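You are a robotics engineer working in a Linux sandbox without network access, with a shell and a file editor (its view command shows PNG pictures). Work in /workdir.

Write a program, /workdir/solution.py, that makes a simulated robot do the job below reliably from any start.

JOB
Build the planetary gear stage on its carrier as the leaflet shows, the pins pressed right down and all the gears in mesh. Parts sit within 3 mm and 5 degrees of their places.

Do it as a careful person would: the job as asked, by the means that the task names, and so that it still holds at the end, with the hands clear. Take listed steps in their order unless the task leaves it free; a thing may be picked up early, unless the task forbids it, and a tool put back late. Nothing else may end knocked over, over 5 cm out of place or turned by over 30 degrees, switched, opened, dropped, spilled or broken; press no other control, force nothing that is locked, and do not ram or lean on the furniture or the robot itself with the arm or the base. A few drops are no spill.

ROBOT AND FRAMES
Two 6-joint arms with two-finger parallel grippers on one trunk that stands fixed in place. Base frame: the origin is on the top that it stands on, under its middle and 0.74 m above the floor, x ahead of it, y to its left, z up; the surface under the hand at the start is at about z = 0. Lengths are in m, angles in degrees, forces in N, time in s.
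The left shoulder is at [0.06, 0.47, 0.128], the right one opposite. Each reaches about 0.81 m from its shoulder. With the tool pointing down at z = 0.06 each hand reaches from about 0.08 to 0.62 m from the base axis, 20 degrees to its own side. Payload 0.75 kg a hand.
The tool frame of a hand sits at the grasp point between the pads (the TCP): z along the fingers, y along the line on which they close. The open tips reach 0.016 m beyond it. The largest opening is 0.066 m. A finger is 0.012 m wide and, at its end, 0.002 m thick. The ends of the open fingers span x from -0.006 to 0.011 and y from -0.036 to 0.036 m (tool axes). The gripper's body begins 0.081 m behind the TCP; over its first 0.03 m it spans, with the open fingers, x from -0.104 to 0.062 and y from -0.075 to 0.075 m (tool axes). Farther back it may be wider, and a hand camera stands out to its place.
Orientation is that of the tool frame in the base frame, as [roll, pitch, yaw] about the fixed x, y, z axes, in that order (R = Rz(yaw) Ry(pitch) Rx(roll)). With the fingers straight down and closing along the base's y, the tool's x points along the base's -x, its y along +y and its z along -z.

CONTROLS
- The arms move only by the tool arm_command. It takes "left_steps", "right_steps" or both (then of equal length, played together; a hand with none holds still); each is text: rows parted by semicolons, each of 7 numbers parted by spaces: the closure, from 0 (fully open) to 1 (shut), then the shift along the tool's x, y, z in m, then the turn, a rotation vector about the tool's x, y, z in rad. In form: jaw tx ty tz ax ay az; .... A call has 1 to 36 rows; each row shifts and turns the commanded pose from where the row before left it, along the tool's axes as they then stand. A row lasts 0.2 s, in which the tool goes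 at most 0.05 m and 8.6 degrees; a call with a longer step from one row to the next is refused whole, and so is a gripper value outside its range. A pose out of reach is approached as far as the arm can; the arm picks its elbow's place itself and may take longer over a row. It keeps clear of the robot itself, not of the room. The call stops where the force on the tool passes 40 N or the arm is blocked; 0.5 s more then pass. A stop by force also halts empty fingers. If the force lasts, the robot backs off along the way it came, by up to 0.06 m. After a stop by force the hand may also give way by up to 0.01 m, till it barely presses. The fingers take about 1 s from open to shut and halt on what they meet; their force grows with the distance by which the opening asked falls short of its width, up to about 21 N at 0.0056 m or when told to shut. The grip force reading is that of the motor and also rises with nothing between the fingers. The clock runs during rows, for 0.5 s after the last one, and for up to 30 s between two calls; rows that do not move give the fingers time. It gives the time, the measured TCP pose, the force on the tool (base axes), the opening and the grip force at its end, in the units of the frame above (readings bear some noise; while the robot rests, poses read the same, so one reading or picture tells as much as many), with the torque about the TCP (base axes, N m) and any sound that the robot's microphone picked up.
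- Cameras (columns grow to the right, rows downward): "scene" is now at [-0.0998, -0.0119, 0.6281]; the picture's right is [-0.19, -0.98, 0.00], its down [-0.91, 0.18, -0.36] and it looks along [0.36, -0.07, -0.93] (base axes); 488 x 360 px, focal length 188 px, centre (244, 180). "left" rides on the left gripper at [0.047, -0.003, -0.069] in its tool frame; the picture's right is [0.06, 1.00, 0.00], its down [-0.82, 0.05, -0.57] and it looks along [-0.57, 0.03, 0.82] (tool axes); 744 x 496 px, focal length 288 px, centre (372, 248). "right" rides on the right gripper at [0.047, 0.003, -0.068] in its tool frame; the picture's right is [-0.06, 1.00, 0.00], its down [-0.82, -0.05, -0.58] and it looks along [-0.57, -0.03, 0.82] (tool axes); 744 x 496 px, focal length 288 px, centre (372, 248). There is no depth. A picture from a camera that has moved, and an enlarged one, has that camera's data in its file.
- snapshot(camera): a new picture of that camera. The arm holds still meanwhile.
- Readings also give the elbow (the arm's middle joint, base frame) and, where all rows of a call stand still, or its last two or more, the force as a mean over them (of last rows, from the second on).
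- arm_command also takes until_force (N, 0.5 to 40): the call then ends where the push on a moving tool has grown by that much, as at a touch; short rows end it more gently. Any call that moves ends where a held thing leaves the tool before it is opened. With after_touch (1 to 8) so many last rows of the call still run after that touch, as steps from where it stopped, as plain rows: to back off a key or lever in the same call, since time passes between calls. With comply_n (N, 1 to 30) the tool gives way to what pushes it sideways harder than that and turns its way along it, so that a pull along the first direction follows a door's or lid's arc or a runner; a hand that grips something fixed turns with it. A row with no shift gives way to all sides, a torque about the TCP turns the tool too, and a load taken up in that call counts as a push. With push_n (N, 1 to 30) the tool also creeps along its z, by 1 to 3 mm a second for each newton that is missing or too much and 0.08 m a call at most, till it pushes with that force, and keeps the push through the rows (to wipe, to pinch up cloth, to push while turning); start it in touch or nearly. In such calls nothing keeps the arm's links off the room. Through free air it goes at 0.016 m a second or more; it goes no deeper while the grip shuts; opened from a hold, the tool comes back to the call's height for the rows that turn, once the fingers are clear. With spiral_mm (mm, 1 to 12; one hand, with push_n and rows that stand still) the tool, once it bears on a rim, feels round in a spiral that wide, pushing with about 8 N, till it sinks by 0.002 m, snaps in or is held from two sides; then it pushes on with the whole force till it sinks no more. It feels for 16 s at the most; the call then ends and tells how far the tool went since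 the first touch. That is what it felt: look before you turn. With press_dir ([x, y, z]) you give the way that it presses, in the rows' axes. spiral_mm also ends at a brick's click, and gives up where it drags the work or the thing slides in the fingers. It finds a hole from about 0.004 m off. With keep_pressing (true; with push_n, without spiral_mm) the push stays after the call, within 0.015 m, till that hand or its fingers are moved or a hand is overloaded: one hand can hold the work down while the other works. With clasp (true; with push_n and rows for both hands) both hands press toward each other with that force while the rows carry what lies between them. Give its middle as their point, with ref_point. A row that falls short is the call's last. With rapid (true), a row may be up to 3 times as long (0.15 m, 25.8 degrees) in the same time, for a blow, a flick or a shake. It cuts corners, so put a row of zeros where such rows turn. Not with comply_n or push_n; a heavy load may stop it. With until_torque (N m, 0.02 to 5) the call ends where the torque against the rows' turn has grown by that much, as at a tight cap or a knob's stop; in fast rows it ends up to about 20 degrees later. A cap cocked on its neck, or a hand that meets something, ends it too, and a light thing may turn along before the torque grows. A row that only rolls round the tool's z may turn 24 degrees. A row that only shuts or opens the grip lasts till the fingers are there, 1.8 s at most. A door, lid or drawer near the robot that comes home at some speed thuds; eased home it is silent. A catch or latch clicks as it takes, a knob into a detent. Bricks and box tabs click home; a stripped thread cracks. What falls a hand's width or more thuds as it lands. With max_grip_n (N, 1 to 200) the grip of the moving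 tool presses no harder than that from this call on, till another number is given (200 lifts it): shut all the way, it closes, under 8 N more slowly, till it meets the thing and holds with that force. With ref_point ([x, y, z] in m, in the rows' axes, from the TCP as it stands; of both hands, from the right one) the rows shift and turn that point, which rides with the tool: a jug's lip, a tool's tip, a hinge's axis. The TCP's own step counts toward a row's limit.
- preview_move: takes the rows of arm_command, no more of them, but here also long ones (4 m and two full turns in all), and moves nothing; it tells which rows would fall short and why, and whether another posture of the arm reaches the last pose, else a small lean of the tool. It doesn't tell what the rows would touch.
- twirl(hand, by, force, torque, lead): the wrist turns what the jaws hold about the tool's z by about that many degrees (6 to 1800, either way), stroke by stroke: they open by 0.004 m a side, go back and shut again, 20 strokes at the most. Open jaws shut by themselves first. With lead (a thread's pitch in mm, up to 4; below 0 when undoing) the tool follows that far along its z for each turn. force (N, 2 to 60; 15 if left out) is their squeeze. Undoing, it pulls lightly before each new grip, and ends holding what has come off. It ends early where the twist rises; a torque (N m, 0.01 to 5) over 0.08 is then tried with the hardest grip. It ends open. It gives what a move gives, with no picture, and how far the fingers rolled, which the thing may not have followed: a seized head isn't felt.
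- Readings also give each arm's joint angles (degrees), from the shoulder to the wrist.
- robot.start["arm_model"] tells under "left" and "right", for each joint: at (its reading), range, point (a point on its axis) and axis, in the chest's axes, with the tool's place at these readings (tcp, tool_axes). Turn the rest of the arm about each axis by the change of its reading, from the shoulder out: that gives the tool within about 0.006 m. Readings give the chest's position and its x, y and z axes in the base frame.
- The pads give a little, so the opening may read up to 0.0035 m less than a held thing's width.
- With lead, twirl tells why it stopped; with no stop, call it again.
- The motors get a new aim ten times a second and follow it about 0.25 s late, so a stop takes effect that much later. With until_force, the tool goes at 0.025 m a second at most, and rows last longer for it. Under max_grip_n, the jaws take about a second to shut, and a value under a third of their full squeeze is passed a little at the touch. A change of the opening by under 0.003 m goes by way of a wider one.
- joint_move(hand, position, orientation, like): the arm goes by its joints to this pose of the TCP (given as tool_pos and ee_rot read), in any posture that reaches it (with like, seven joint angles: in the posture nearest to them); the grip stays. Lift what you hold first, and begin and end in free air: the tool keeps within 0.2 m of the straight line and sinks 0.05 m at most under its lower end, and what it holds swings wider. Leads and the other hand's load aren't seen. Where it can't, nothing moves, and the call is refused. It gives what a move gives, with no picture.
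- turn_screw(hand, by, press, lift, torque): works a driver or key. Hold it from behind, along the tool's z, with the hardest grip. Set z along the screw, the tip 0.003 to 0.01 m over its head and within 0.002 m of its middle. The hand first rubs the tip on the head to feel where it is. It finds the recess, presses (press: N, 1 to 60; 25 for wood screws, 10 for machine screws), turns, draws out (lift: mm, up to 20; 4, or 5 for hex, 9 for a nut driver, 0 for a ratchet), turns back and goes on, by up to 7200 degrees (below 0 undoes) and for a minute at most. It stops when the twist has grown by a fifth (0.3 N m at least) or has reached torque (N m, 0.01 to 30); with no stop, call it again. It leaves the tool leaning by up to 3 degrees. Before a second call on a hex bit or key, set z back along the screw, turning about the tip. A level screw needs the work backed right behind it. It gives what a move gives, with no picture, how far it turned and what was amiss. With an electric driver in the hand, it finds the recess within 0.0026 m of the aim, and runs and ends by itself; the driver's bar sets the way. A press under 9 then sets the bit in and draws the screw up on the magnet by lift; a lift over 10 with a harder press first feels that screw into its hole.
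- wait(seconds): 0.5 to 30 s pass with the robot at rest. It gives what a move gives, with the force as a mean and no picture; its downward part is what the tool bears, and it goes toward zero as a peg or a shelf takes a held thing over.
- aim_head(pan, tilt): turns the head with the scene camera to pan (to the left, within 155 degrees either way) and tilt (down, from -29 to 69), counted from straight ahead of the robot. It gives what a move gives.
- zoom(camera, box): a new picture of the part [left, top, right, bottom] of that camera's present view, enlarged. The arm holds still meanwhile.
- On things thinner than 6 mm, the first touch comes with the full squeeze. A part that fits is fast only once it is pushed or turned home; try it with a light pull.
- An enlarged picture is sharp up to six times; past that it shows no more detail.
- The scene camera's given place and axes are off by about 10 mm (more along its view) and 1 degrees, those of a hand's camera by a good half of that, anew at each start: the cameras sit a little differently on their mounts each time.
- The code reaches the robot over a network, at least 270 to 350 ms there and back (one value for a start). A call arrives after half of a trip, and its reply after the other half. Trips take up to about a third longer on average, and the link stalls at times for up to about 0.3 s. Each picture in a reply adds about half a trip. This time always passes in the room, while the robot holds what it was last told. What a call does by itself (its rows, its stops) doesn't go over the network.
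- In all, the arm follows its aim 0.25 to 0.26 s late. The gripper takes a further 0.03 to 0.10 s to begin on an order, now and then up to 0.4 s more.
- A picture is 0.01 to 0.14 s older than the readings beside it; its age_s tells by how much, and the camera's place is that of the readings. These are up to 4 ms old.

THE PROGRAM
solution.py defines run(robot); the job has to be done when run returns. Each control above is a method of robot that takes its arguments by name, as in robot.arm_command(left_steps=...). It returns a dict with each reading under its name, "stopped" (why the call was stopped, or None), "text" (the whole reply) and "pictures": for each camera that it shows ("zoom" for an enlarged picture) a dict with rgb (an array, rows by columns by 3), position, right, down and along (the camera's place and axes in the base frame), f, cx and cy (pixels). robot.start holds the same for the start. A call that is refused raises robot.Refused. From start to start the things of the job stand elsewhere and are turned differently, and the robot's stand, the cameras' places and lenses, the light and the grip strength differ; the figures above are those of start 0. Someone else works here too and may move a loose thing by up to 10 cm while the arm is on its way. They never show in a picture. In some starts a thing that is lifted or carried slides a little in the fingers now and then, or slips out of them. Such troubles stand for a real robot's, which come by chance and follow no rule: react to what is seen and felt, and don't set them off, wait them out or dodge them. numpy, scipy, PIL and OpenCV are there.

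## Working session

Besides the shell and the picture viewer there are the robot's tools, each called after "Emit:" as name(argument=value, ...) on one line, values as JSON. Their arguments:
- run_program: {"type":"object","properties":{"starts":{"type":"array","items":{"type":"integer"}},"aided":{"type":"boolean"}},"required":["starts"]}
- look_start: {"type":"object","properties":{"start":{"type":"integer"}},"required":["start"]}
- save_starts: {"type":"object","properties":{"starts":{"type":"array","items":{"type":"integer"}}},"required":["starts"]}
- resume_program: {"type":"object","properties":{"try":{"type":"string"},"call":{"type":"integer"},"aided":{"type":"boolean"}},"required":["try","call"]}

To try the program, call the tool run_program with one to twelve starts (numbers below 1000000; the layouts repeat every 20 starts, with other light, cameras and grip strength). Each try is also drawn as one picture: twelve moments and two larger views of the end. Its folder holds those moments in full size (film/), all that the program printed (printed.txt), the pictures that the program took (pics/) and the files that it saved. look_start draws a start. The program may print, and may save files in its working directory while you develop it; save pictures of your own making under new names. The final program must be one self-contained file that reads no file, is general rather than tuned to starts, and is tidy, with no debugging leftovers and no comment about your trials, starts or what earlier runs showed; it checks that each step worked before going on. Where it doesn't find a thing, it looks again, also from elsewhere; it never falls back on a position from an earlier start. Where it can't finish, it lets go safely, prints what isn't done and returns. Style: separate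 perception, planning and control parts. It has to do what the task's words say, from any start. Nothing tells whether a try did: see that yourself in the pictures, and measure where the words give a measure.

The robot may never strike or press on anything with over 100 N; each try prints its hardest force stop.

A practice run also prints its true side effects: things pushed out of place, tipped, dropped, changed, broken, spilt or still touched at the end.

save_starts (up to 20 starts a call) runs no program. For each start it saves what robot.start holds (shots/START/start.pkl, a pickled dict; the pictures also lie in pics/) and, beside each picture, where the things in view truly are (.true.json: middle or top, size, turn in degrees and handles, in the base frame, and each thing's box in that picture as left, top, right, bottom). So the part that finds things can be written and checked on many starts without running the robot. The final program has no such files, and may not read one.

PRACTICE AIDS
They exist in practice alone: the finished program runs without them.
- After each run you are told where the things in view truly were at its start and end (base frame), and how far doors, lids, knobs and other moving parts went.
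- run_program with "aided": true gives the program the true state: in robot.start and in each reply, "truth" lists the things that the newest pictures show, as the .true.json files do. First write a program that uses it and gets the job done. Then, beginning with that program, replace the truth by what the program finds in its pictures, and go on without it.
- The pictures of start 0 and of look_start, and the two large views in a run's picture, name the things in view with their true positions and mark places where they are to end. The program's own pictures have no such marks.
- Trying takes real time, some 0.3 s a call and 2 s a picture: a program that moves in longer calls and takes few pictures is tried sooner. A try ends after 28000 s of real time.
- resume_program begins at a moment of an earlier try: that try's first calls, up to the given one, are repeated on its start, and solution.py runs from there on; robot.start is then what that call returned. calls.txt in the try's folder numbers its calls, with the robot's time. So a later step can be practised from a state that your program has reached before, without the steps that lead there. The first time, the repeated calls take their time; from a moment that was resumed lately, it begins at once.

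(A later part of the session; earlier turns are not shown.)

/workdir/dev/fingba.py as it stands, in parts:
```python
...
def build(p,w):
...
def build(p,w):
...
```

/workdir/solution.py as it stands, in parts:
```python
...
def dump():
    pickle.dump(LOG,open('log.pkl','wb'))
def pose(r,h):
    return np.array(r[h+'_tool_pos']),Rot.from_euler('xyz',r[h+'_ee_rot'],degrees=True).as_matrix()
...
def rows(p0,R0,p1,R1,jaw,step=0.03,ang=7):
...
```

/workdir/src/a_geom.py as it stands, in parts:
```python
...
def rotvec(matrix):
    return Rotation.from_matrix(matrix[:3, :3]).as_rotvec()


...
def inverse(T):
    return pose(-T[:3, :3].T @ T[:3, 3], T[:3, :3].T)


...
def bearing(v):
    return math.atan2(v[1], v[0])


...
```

View /workdir/pics/m.png

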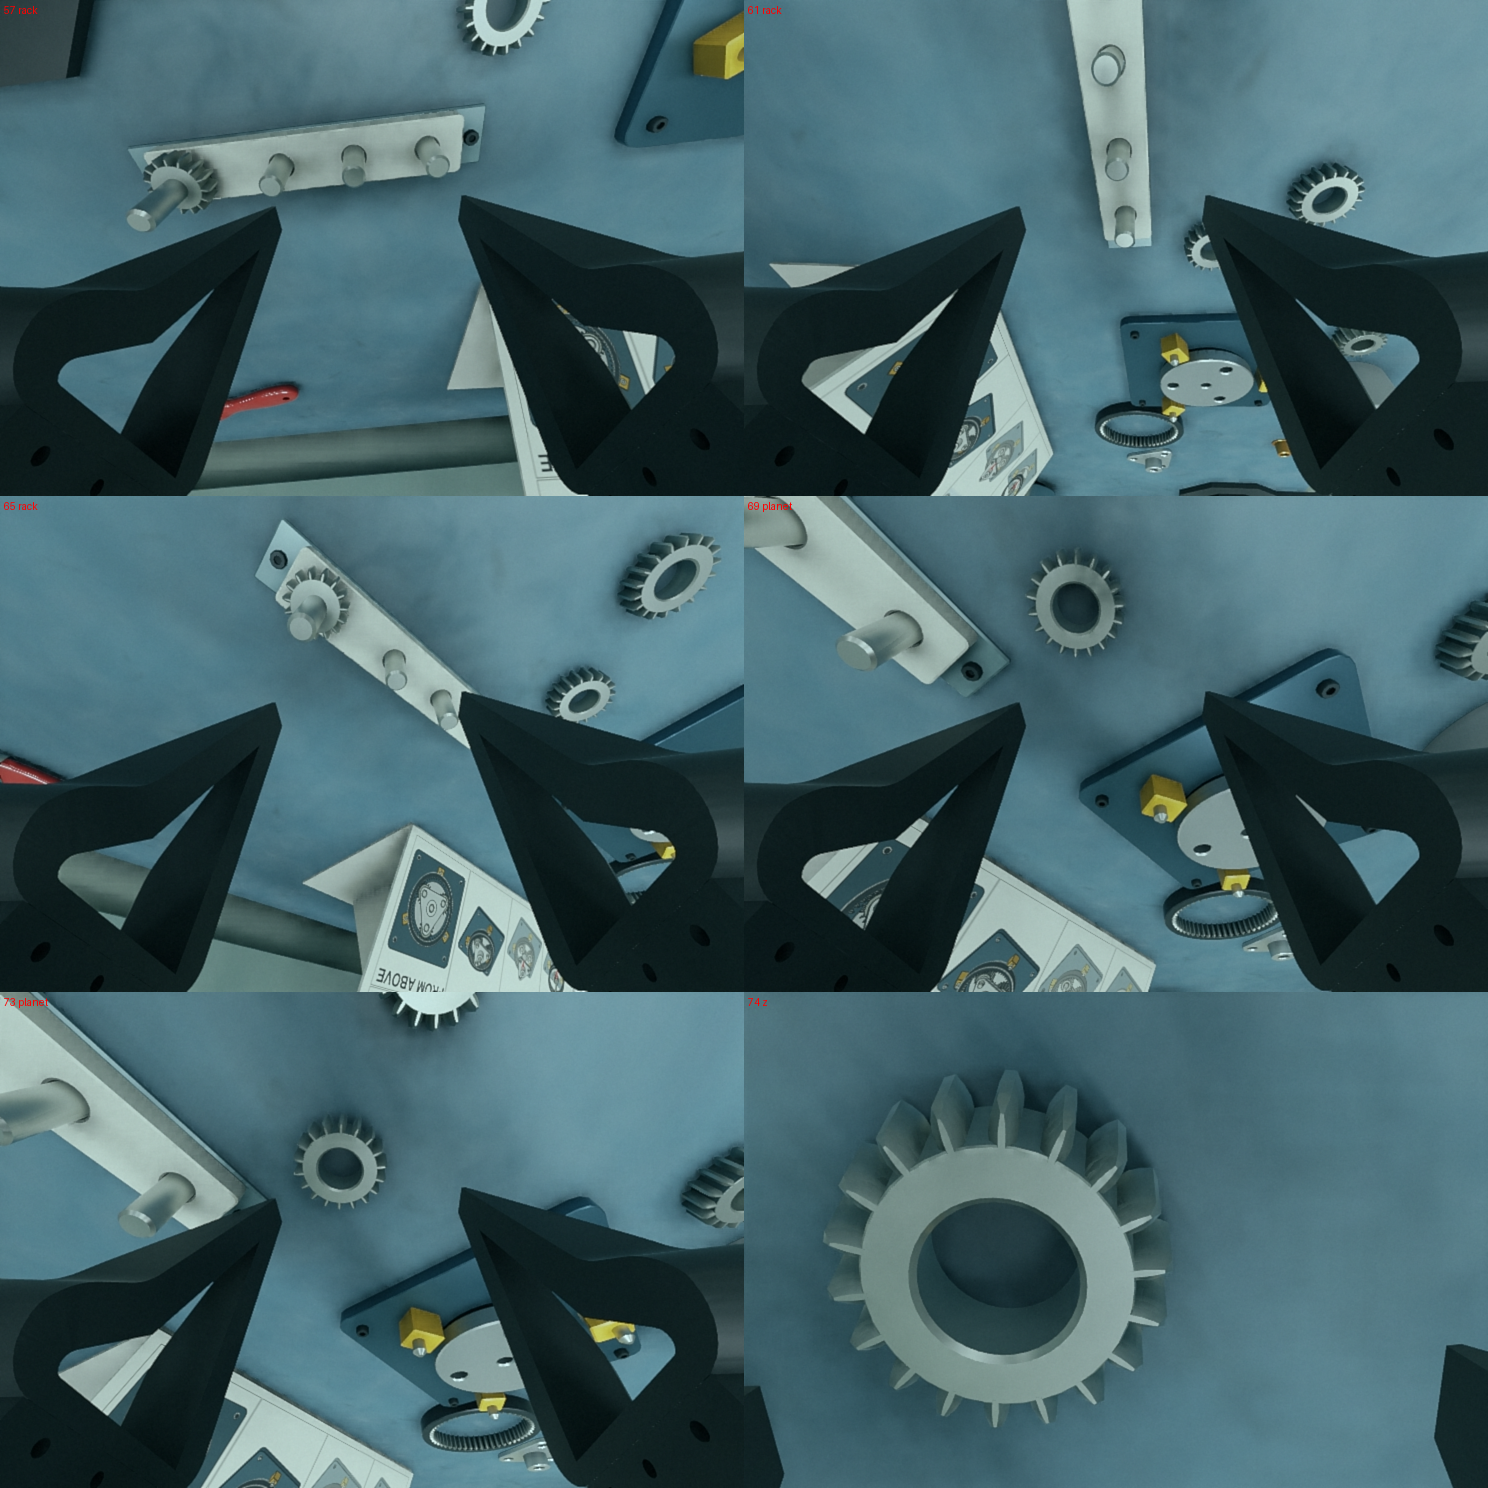

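View /workdir/pics/m2.png

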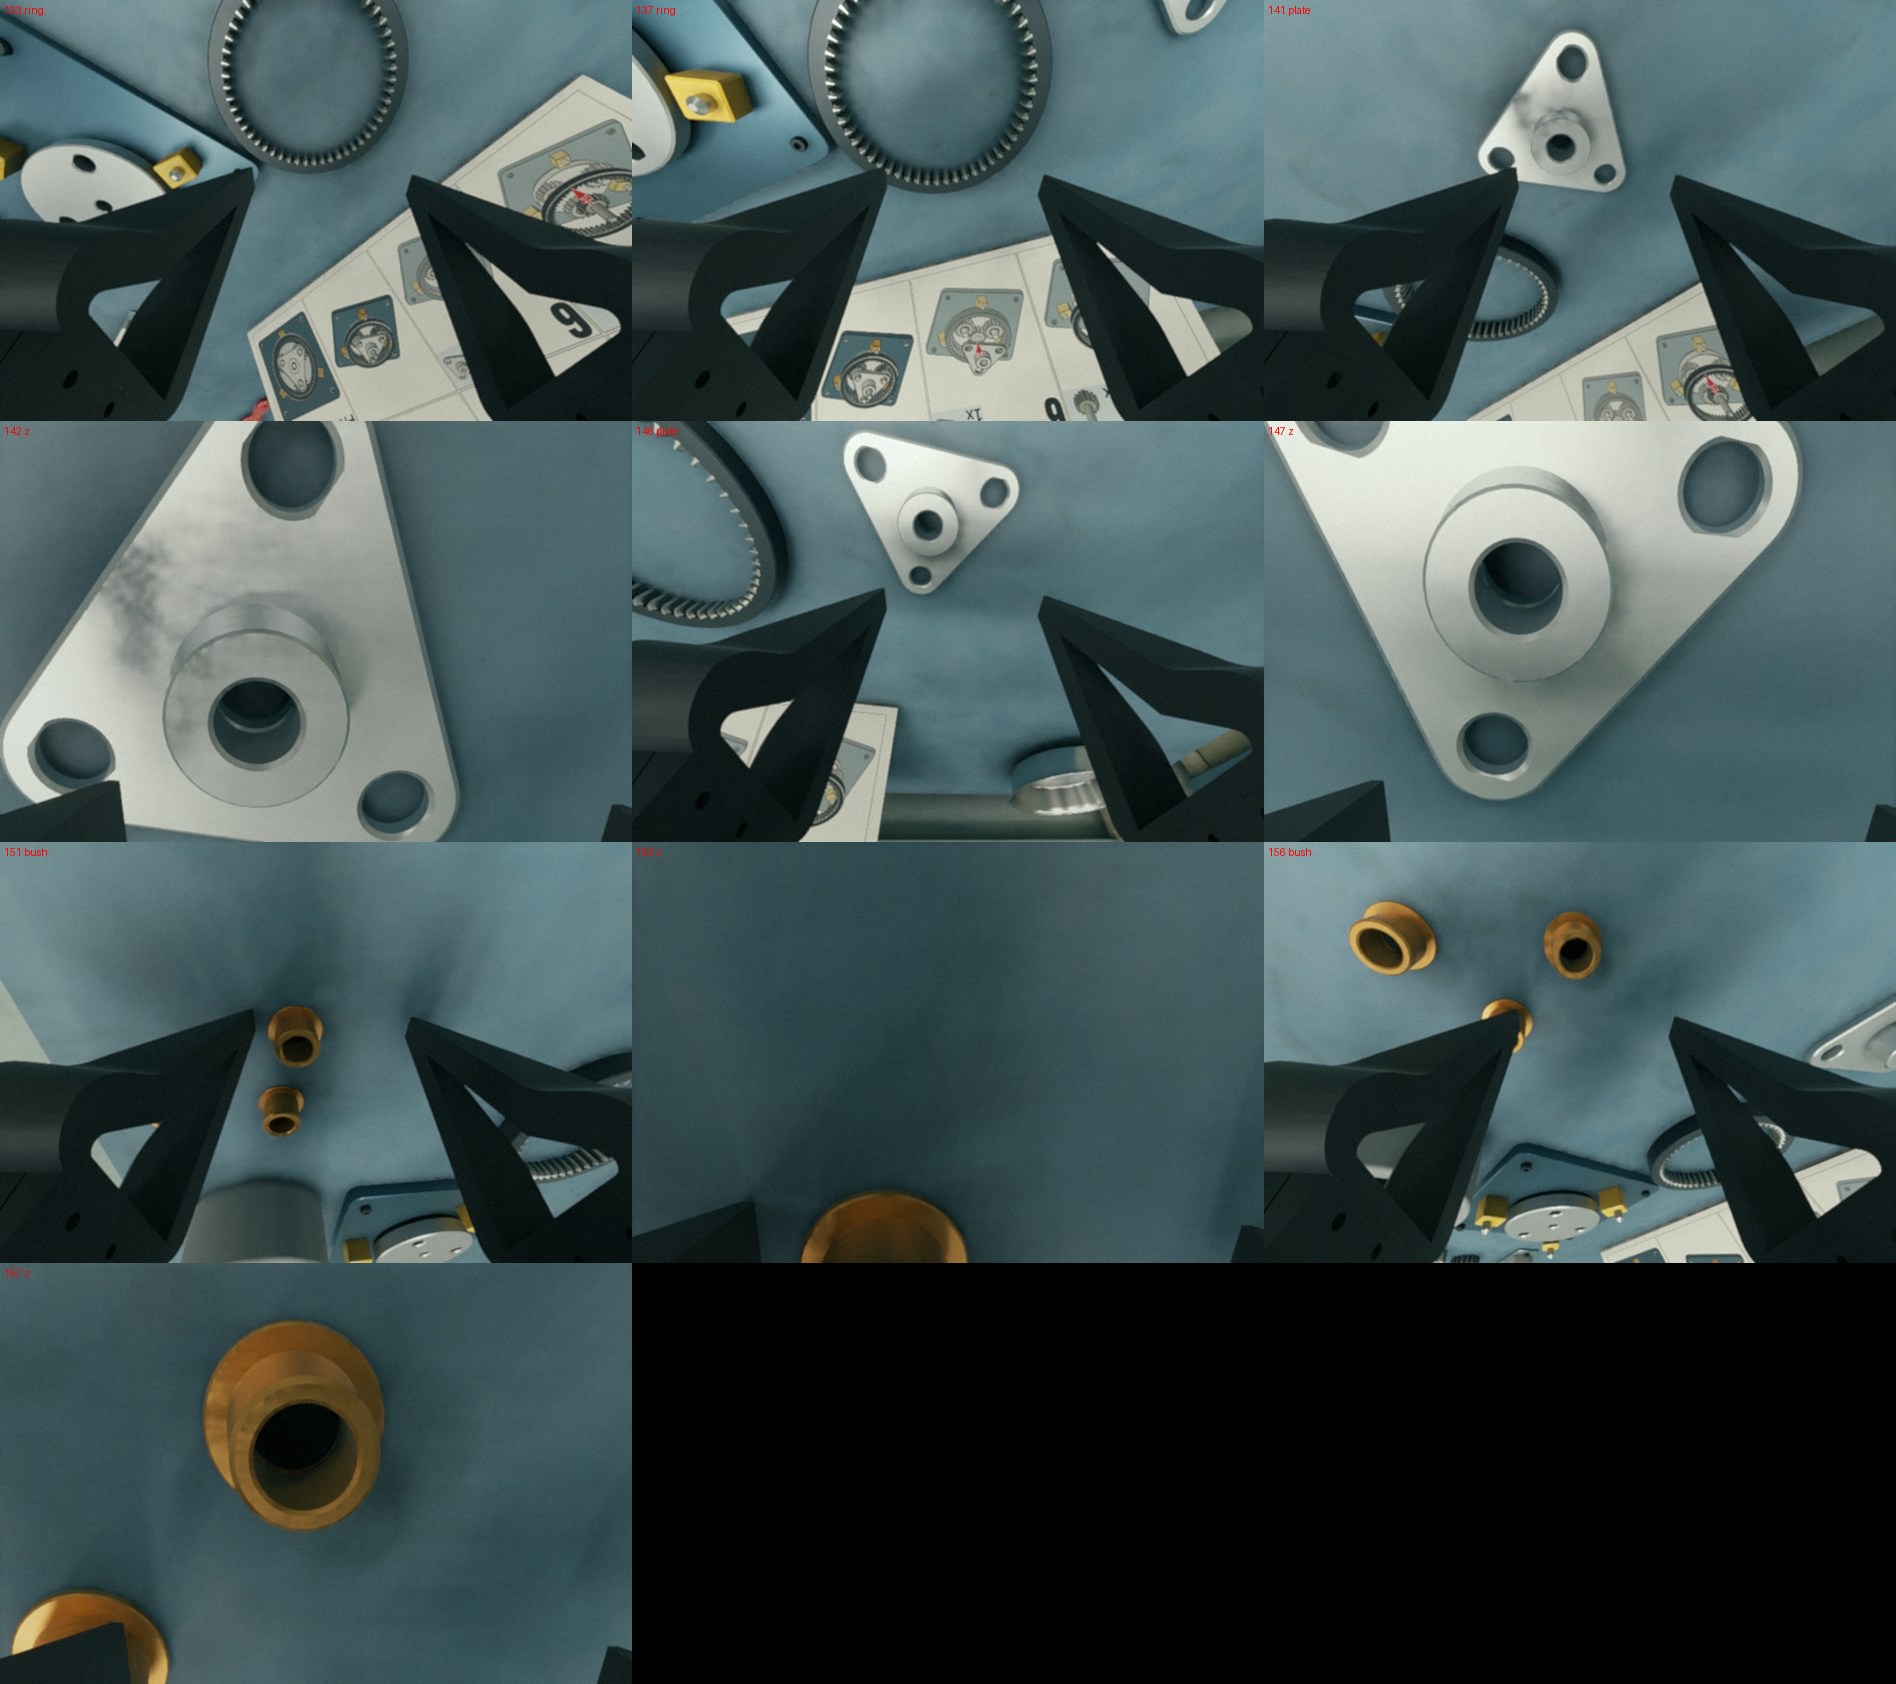

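```bash
cd /workdir; python3 - <<'EOF'
import pickle,numpy as np
np.set_printoptions(precision=4,suppress=True,linewidth=200)
for i in (0,3,16):
    s=pickle.load(open(f'shots/{i}/start.pkl','rb'))
    print([k for k in s])
    print(s['chest position'],s['chest axes'])
    for h in('left','right'):
        m=s['arm_model'][h]
        print(h,np.array(m['point']).tolist())
print(s['text'][:1500])
EOF
cat > src/e_linkage.py <<'EOF'


# ======================================================================================
# Control: the arm's linkage and its calibration
# ======================================================================================

def about_y(a):
    c, s = math.cos(a), math.sin(a)
    return np.array([[c, 0, s], [0, 1, 0], [-s, 0, c]])


def about_z(a):
    c, s = math.cos(a), math.sin(a)
    return np.array([[c, -s, 0], [s, c, 0], [0, 0, 1]])


class Linkage:
    """Waist, shoulder, elbow, forearm roll, wrist pitch and wrist roll, with the elbow up."""

    UPPER_ARM = np.array([0.0596, 0.0, 0.300])
    FOREARM, HAND = 0.300, 0.1997
    LOW = np.array([-170, -100, 16, -100, -95, -165]) * DEG
    HIGH = np.array([170, 67, 170, 100, 122, 165]) * DEG

    def __init__(self, shoulder):
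        self.shoulder = np.array(shoulder, float)

    def chain(self, q):
        """The tool's pose, and a point and the axis of each joint."""
        waist = about_z(q[0])
        forearm = waist @ about_y(q[1] + q[2])
        rolled = forearm @ about_z(q[3])
        tool = rolled @ about_y(q[4]) @ about_z(q[5])
        elbow = self.shoulder + waist @ about_y(q[1]) @ self.UPPER_ARM
        wrist = elbow + self.FOREARM * forearm[:, 2]
        points = np.array([self.shoulder, self.shoulder, elbow, wrist, wrist, wrist])
        axes = np.array([UP, waist[:, 1], waist[:, 1], forearm[:, 2], rolled[:, 1], tool[:, 2]])
        return pose(wrist + self.HAND * tool[:, 2], tool), points, axes

    def forward(self, q):
        return self.chain(q)[0]

    def jacobian(self, q, point):
        _, points, axes = self.chain(q)
        return np.c_[np.cross(axes, point - points), axes].T

    def joints(self, T):
        """Joint angles for a tool pose; a pose out of reach gives the stretched arm."""
        wrist = T[:3, 3] - self.HAND * T[:3, 2] - self.shoulder
        out, upper = math.hypot(wrist[0], wrist[1]), np.linalg.norm(self.UPPER_ARM)
        bend = math.acos(np.clip((wrist @ wrist - upper ** 2 - self.FOREARM ** 2) / (2 * upper * self.FOREARM), -1, 1))
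        rise = math.atan2(out, wrist[2]) - math.atan2(self.FOREARM * math.sin(bend), upper + self.FOREARM * math.cos(bend))
        crank = math.atan2(self.UPPER_ARM[0], self.UPPER_ARM[2])
        R = (about_z(bearing(wrist)) @ about_y(rise + bend)).T @ T[:3, :3]
        return np.array([bearing(wrist), rise - crank, bend + crank, bearing(R[:, 2]),
                         math.acos(np.clip(R[2, 2], -1, 1)), math.atan2(R[2, 1], -R[2, 0])])

    def allows(self, q):
        return bool((q > self.LOW).all() and (q < self.HIGH).all())

    def load(self, q):
        """The torque of the arm's own weight on each joint."""
        T, points, axes = self.chain(q)
        elbow, wrist = points[2], points[3]
        masses = [(1, 0.8, (self.shoulder + elbow) / 2), (2, 0.35, elbow + 0.35 * (wrist - elbow)),
                  (3, 0.45, elbow + 0.8 * (wrist - elbow)), (4, 0.15, wrist + 0.04 * T[:3, 2]),
                  (5, 0.6, wrist + 0.1 * T[:3, 2] - 0.01 * T[:3, 0])]
        torque = np.zeros(6)
        for last, mass, centre in masses:
            lever = centre - points[:last + 1]
            torque[:last + 1] += 9.81 * mass * (lever[:, 0] * axes[:last + 1, 1] - lever[:, 1] * axes[:last + 1, 0])
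        return torque
EOF
cat > dev/build.py <<'EOF'
import sys,glob
# usage: build.py [extra dev files...]; '-only a_,e_' restricts the src parts
args=sys.argv[1:]
parts=sorted(glob.glob('/workdir/src/*.py'))
if args and args[0]=='-only':
    parts=[p for p in parts if p.split('/')[-1][:2] in args[1].split(',')];args=args[2:]
open('/workdir/solution.py','w').write(''.join(open(p).read() for p in parts)+''.join('\n\n'+open(a).read() for a in args))
EOF
cat > dev/x_steps.py <<'EOF'
import pickle
def run(robot):
    out=[]
    for h,sg in(('right',-1),('left',1)):
        L=Linkage([0.06,0.47*sg,0.128])
        rd=lambda r:pose(r[h+'_tool_pos'],Rotation.from_euler('xyz',r[h+'_ee_rot'],degrees=True).as_matrix())
        C=[rd(robot.start)];q0=L.joints(C[0]);print(np.degrees(q0),robot.start[h+'_joint angles'])
        def go(q,tag,n=1,still=2):
            qa=L.joints(C[0]);rows=[]
            for i in range(n):
                T=L.forward(qa+(q-qa)*(i+1)/n);D=inverse(C[0])@T;C[0]=T
                rows.append([0,*D[:3,3],*rotvec(D)])
            rows+=[[0]*7]*still
            r=robot.arm_command(**{h+'_steps':'; '.join(' '.join('%.7f'%v for v in x) for x in rows)})
            out.append((h,tag,q.copy(),L.joints(rd(r)),{k:v for k,v in r.items() if k!='pictures'}))
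        def wait(s,tag):
            r=robot.wait(seconds=s);out.append((h,tag,out[-1][2],L.joints(rd(r)),{k:v for k,v in r.items() if k!='pictures'}))
        for p in([0.14,0.0+0.0*sg,0.12],[0.18,0.27*sg,0.12]):
            b=bearing(np.array(p)-L.shoulder)
            go(L.joints(pose([0.2,0.25*sg,0.2],about_z(b)@about_y(math.pi))),'far',25)
            q=L.joints(pose(p,about_z(b)@about_y(math.pi)))
            S=np.array([1,1,-1,1,-1,1])
            go(q-S*3*DEG,'far',20);go(q,'in',4)
            if h=='right':
                wait(1,'wait');wait(3,'wait')
                for i in range(8): q=q+S*0.04*DEG;go(q,'fwd')
                for i in range(14): q=q-S*np.array([.06,.17,.14,.07,.09,.09])*DEG;go(q,'back')
                for i in range(4): q=q-S*0.2*DEG;go(q,'back2')
            for a in(2,-2,2,-2):
                q=q+S*a*DEG;go(q,'swing',2,0);wait(0.5,'wait')
        go(L.joints(pose([0.2,0.25*sg,0.2],about_z(b)@about_y(math.pi))),'far',25)
        go(q0,'far',25)
    pickle.dump(out,open('steps.pkl','wb'))
EOF
python3 dev/build.py -only a_,e_ dev/x_steps.py
```

```text
['stopped', 'text', 'clock', 'left_tool_pos', 'left_ee_rot', 'left_force', 'left_wrist_torque', 'left_gripper_width', 'left_finger_force', 'left_joint angles', 'left_elbow', 'right_tool_pos', 'right_ee_rot', 'right_force', 'right_wrist_torque', 'right_gripper_width', 'right_finger_force', 'right_joint angles', 'right_elbow', 'chest position', 'chest axes', 'head pan, tilt', 'pictures', 'arm_model']
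[-0.0001, -0.0, 0.128] [[1.0, 0.0, 0.0], [0.0, 1.0, 0.0], [0.0, 0.0, 1.0]]
left [[0.06, 0.47, -0.048], [0.06, 0.47, 0.0], [0.06, 0.47, 0.0], [0.1015, 0.4701, 0.3031], [0.3001, 0.4705, 0.327], [0.3994, 0.4707, 0.3389], [0.3977, 0.4706, 0.2342]]
right [[0.06, -0.47, -0.048], [0.06, -0.47, 0.0], [0.06, -0.47, 0.0], [0.0847, -0.4673, 0.3049], [0.2818, -0.4458, 0.3314], [0.3803, -0.4351, 0.3446], [0.3788, -0.4351, 0.2399]]
['stopped', 'text', 'clock', 'left_tool_pos', 'left_ee_rot', 'left_force', 'left_wrist_torque', 'left_gripper_width', 'left_finger_force', 'left_joint angles', 'left_elbow', 'right_tool_pos', 'right_ee_rot', 'right_force', 'right_wrist_torque', 'right_gripper_width', 'right_finger_force', 'right_joint angles', 'right_elbow', 'chest position', 'chest axes', 'head pan, tilt', 'pictures', 'arm_model']
[0.0, -0.0, 0.128] [[1.0, 0.0004, 0.0], [-0.0004, 1.0, 0.0], [0.0, 0.0, 1.0]]
left [[0.06, 0.47, -0.048], [0.06, 0.47, 0.0], [0.06, 0.47, 0.0], [0.1031, 0.4699, 0.3028], [0.3007, 0.4695, 0.3337], [0.3995, 0.4693, 0.3492], [0.3978, 0.4694, 0.2444]]
right [[0.06, -0.47, -0.048], [0.06, -0.47, 0.0], [0.06, -0.47, 0.0], [-0.0161, -0.5102, 0.2935], [0.1571, -0.4187, 0.3344], [0.2436, -0.373, 0.3549], [0.2426, -0.3734, 0.2501]]
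['stopped', 'text', 'clock', 'left_tool_pos', 'left_ee_rot', 'left_force', 'left_wrist_torque', 'left_gripper_width', 'left_finger_force', 'left_joint angles', 'left_elbow', 'right_tool_pos', 'right_ee_rot', 'right_force', 'right_wrist_torque', 'right_gripper_width', 'right_finger_force', 'right_joint angles', 'right_elbow', 'chest position', 'chest axes', 'head pan, tilt', 'pictures', 'arm_model']
[0.0002, -0.0001, 0.128] [[1.0, -0.0002, 0.0], [0.0002, 1.0, 0.0], [0.0, 0.0, 1.0]]
left [[0.06, 0.47, -0.048], [0.06, 0.47, 0.0], [0.06, 0.47, 0.0], [0.1142, 0.4055, 0.294], [0.2426, 0.2527, 0.3078], [0.3068, 0.1763, 0.3147], [0.3056, 0.1776, 0.2099]]
right [[0.06, -0.47, -0.048], [0.06, -0.47, 0.0], [0.06, -0.47, 0.0], [0.1838, -0.2935, 0.217], [0.2949, -0.1351, 0.2677], [0.3504, -0.0559, 0.293], [0.3493, -0.0574, 0.1883]]
clock: 0.0
left_tool_pos: [0.3047, 0.1786, 0.2427]
left_ee_rot: [179.3, -0.6, 179.8]
left_force: [0.1, 0.4, 0.5]
left_wrist_torque: [-0.02, -0.03, 0.0]
left_gripper_width: 0.0659
left_finger_force: 0.1
left_joint angles: [50.0, 4.8, 0.0, 81.3, 0.0, 94.9, 49.7]
left_elbow: [0.114, 0.405, 0.4218]
right_tool_pos: [0.3484, -0.059, 0.2213]
right_ee_rot: [-179.2, -0.6, -179.8]
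right_force: [0.2, 0.3, 0.1]
right_wrist_torque: [0.02, 0.03, 0.01]
right_gripper_width: 0.0659
right_finger_force: 0.1
right_joint angles: [55.0, 33.6, 0.0, 41.7, 0.0, 105.7, 54.7]
right_elbow: [0.1841, -0.294, 0.345]
chest position: [0.0002, -0.0001, 0.128]
chest axes: [[1.0, -0.0002, 0.0], [0.0002, 1.0, 0.0], [0.0, 0.0, 1.0]]
head pan, tilt: [-14.4, 62.4]
```

Emit:
run_program(starts=[1])

```text
start 1: the program ran to its end; ended at 208 s after 104 calls; force stops 0; side effects: none; picture: runs/006_start1/film.png
truly, at the start (base frame, m): flanged bronze bush middle [0.014, 0.125, 0.008], turned -90.0 degrees; planet gear middle [0.013, -0.097, 0.007], turned -74.0 degrees; flanged bronze bush middle [-0.035, 0.134, 0.008], turned -53.0 degrees; planet gear middle [0.155, -0.215, 0.007], turned -91.0 degrees; flanged bronze bush middle [0.02, 0.169, 0.008], turned -110.0 degrees; planet gear middle [0.09, -0.25, 0.007], turned -43.0 degrees; sun gear shaft middle [0.215, -0.389, 0.036], turned -90.0 degrees; carrier plate middle [0.219, 0.238, 0.01], turned -95.0 degrees; ring gear middle [0.227, 0.1, 0.007], turned -101.0 degrees; planet pin middle [0.215, -0.251, 0.024], turned -90.0 degrees; planet pin middle [0.215, -0.293, 0.024], turned -90.0 degrees; planet pin middle [0.215, -0.335, 0.024], turned -90.0 degrees; steel parts dish middle [0.495, 0.43, 0.021], turned -90.0 degrees; paint brush middle [0.515, -0.51, 0.008], turned -76.0 degrees
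truly, at the end (base frame, m): flanged bronze bush middle [0.014, 0.125, 0.008], turned -90.0 degrees; planet gear middle [0.013, -0.097, 0.007], turned -74.0 degrees; flanged bronze bush middle [-0.035, 0.134, 0.008], turned -53.0 degrees; planet gear middle [0.155, -0.215, 0.007], turned -91.0 degrees; flanged bronze bush middle [0.02, 0.169, 0.008], turned -110.0 degrees; planet gear middle [0.09, -0.25, 0.007], turned -43.0 degrees; sun gear shaft middle [0.215, -0.389, 0.036], turned -90.0 degrees; carrier plate middle [0.219, 0.238, 0.01], turned -95.0 degrees; ring gear middle [0.227, 0.1, 0.007], turned -101.0 degrees; planet pin middle [0.215, -0.251, 0.024], turned -90.0 degrees; planet pin middle [0.215, -0.293, 0.024], turned -90.0 degrees; planet pin middle [0.215, -0.335, 0.024], turned -90.0 degrees; steel parts dish middle [0.495, 0.43, 0.021], turned -90.0 degrees; paint brush middle [0.515, -0.51, 0.008], turned -76.0 degrees
[ 2.22193339e+01 -2.68060684e+01  1.05883054e+02 -5.18954677e-02
  1.01591899e+02  2.22076320e+01] [22.2, -26.8, 0.0, 105.9, -0.1, 101.6, 22.2]
[-0.18540014 -3.31650193 85.06831956  0.20017045 98.9487721  -0.15425051] [0.2, -3.2, 0.0, 84.9, -0.1, 99.0, 0.1]
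```

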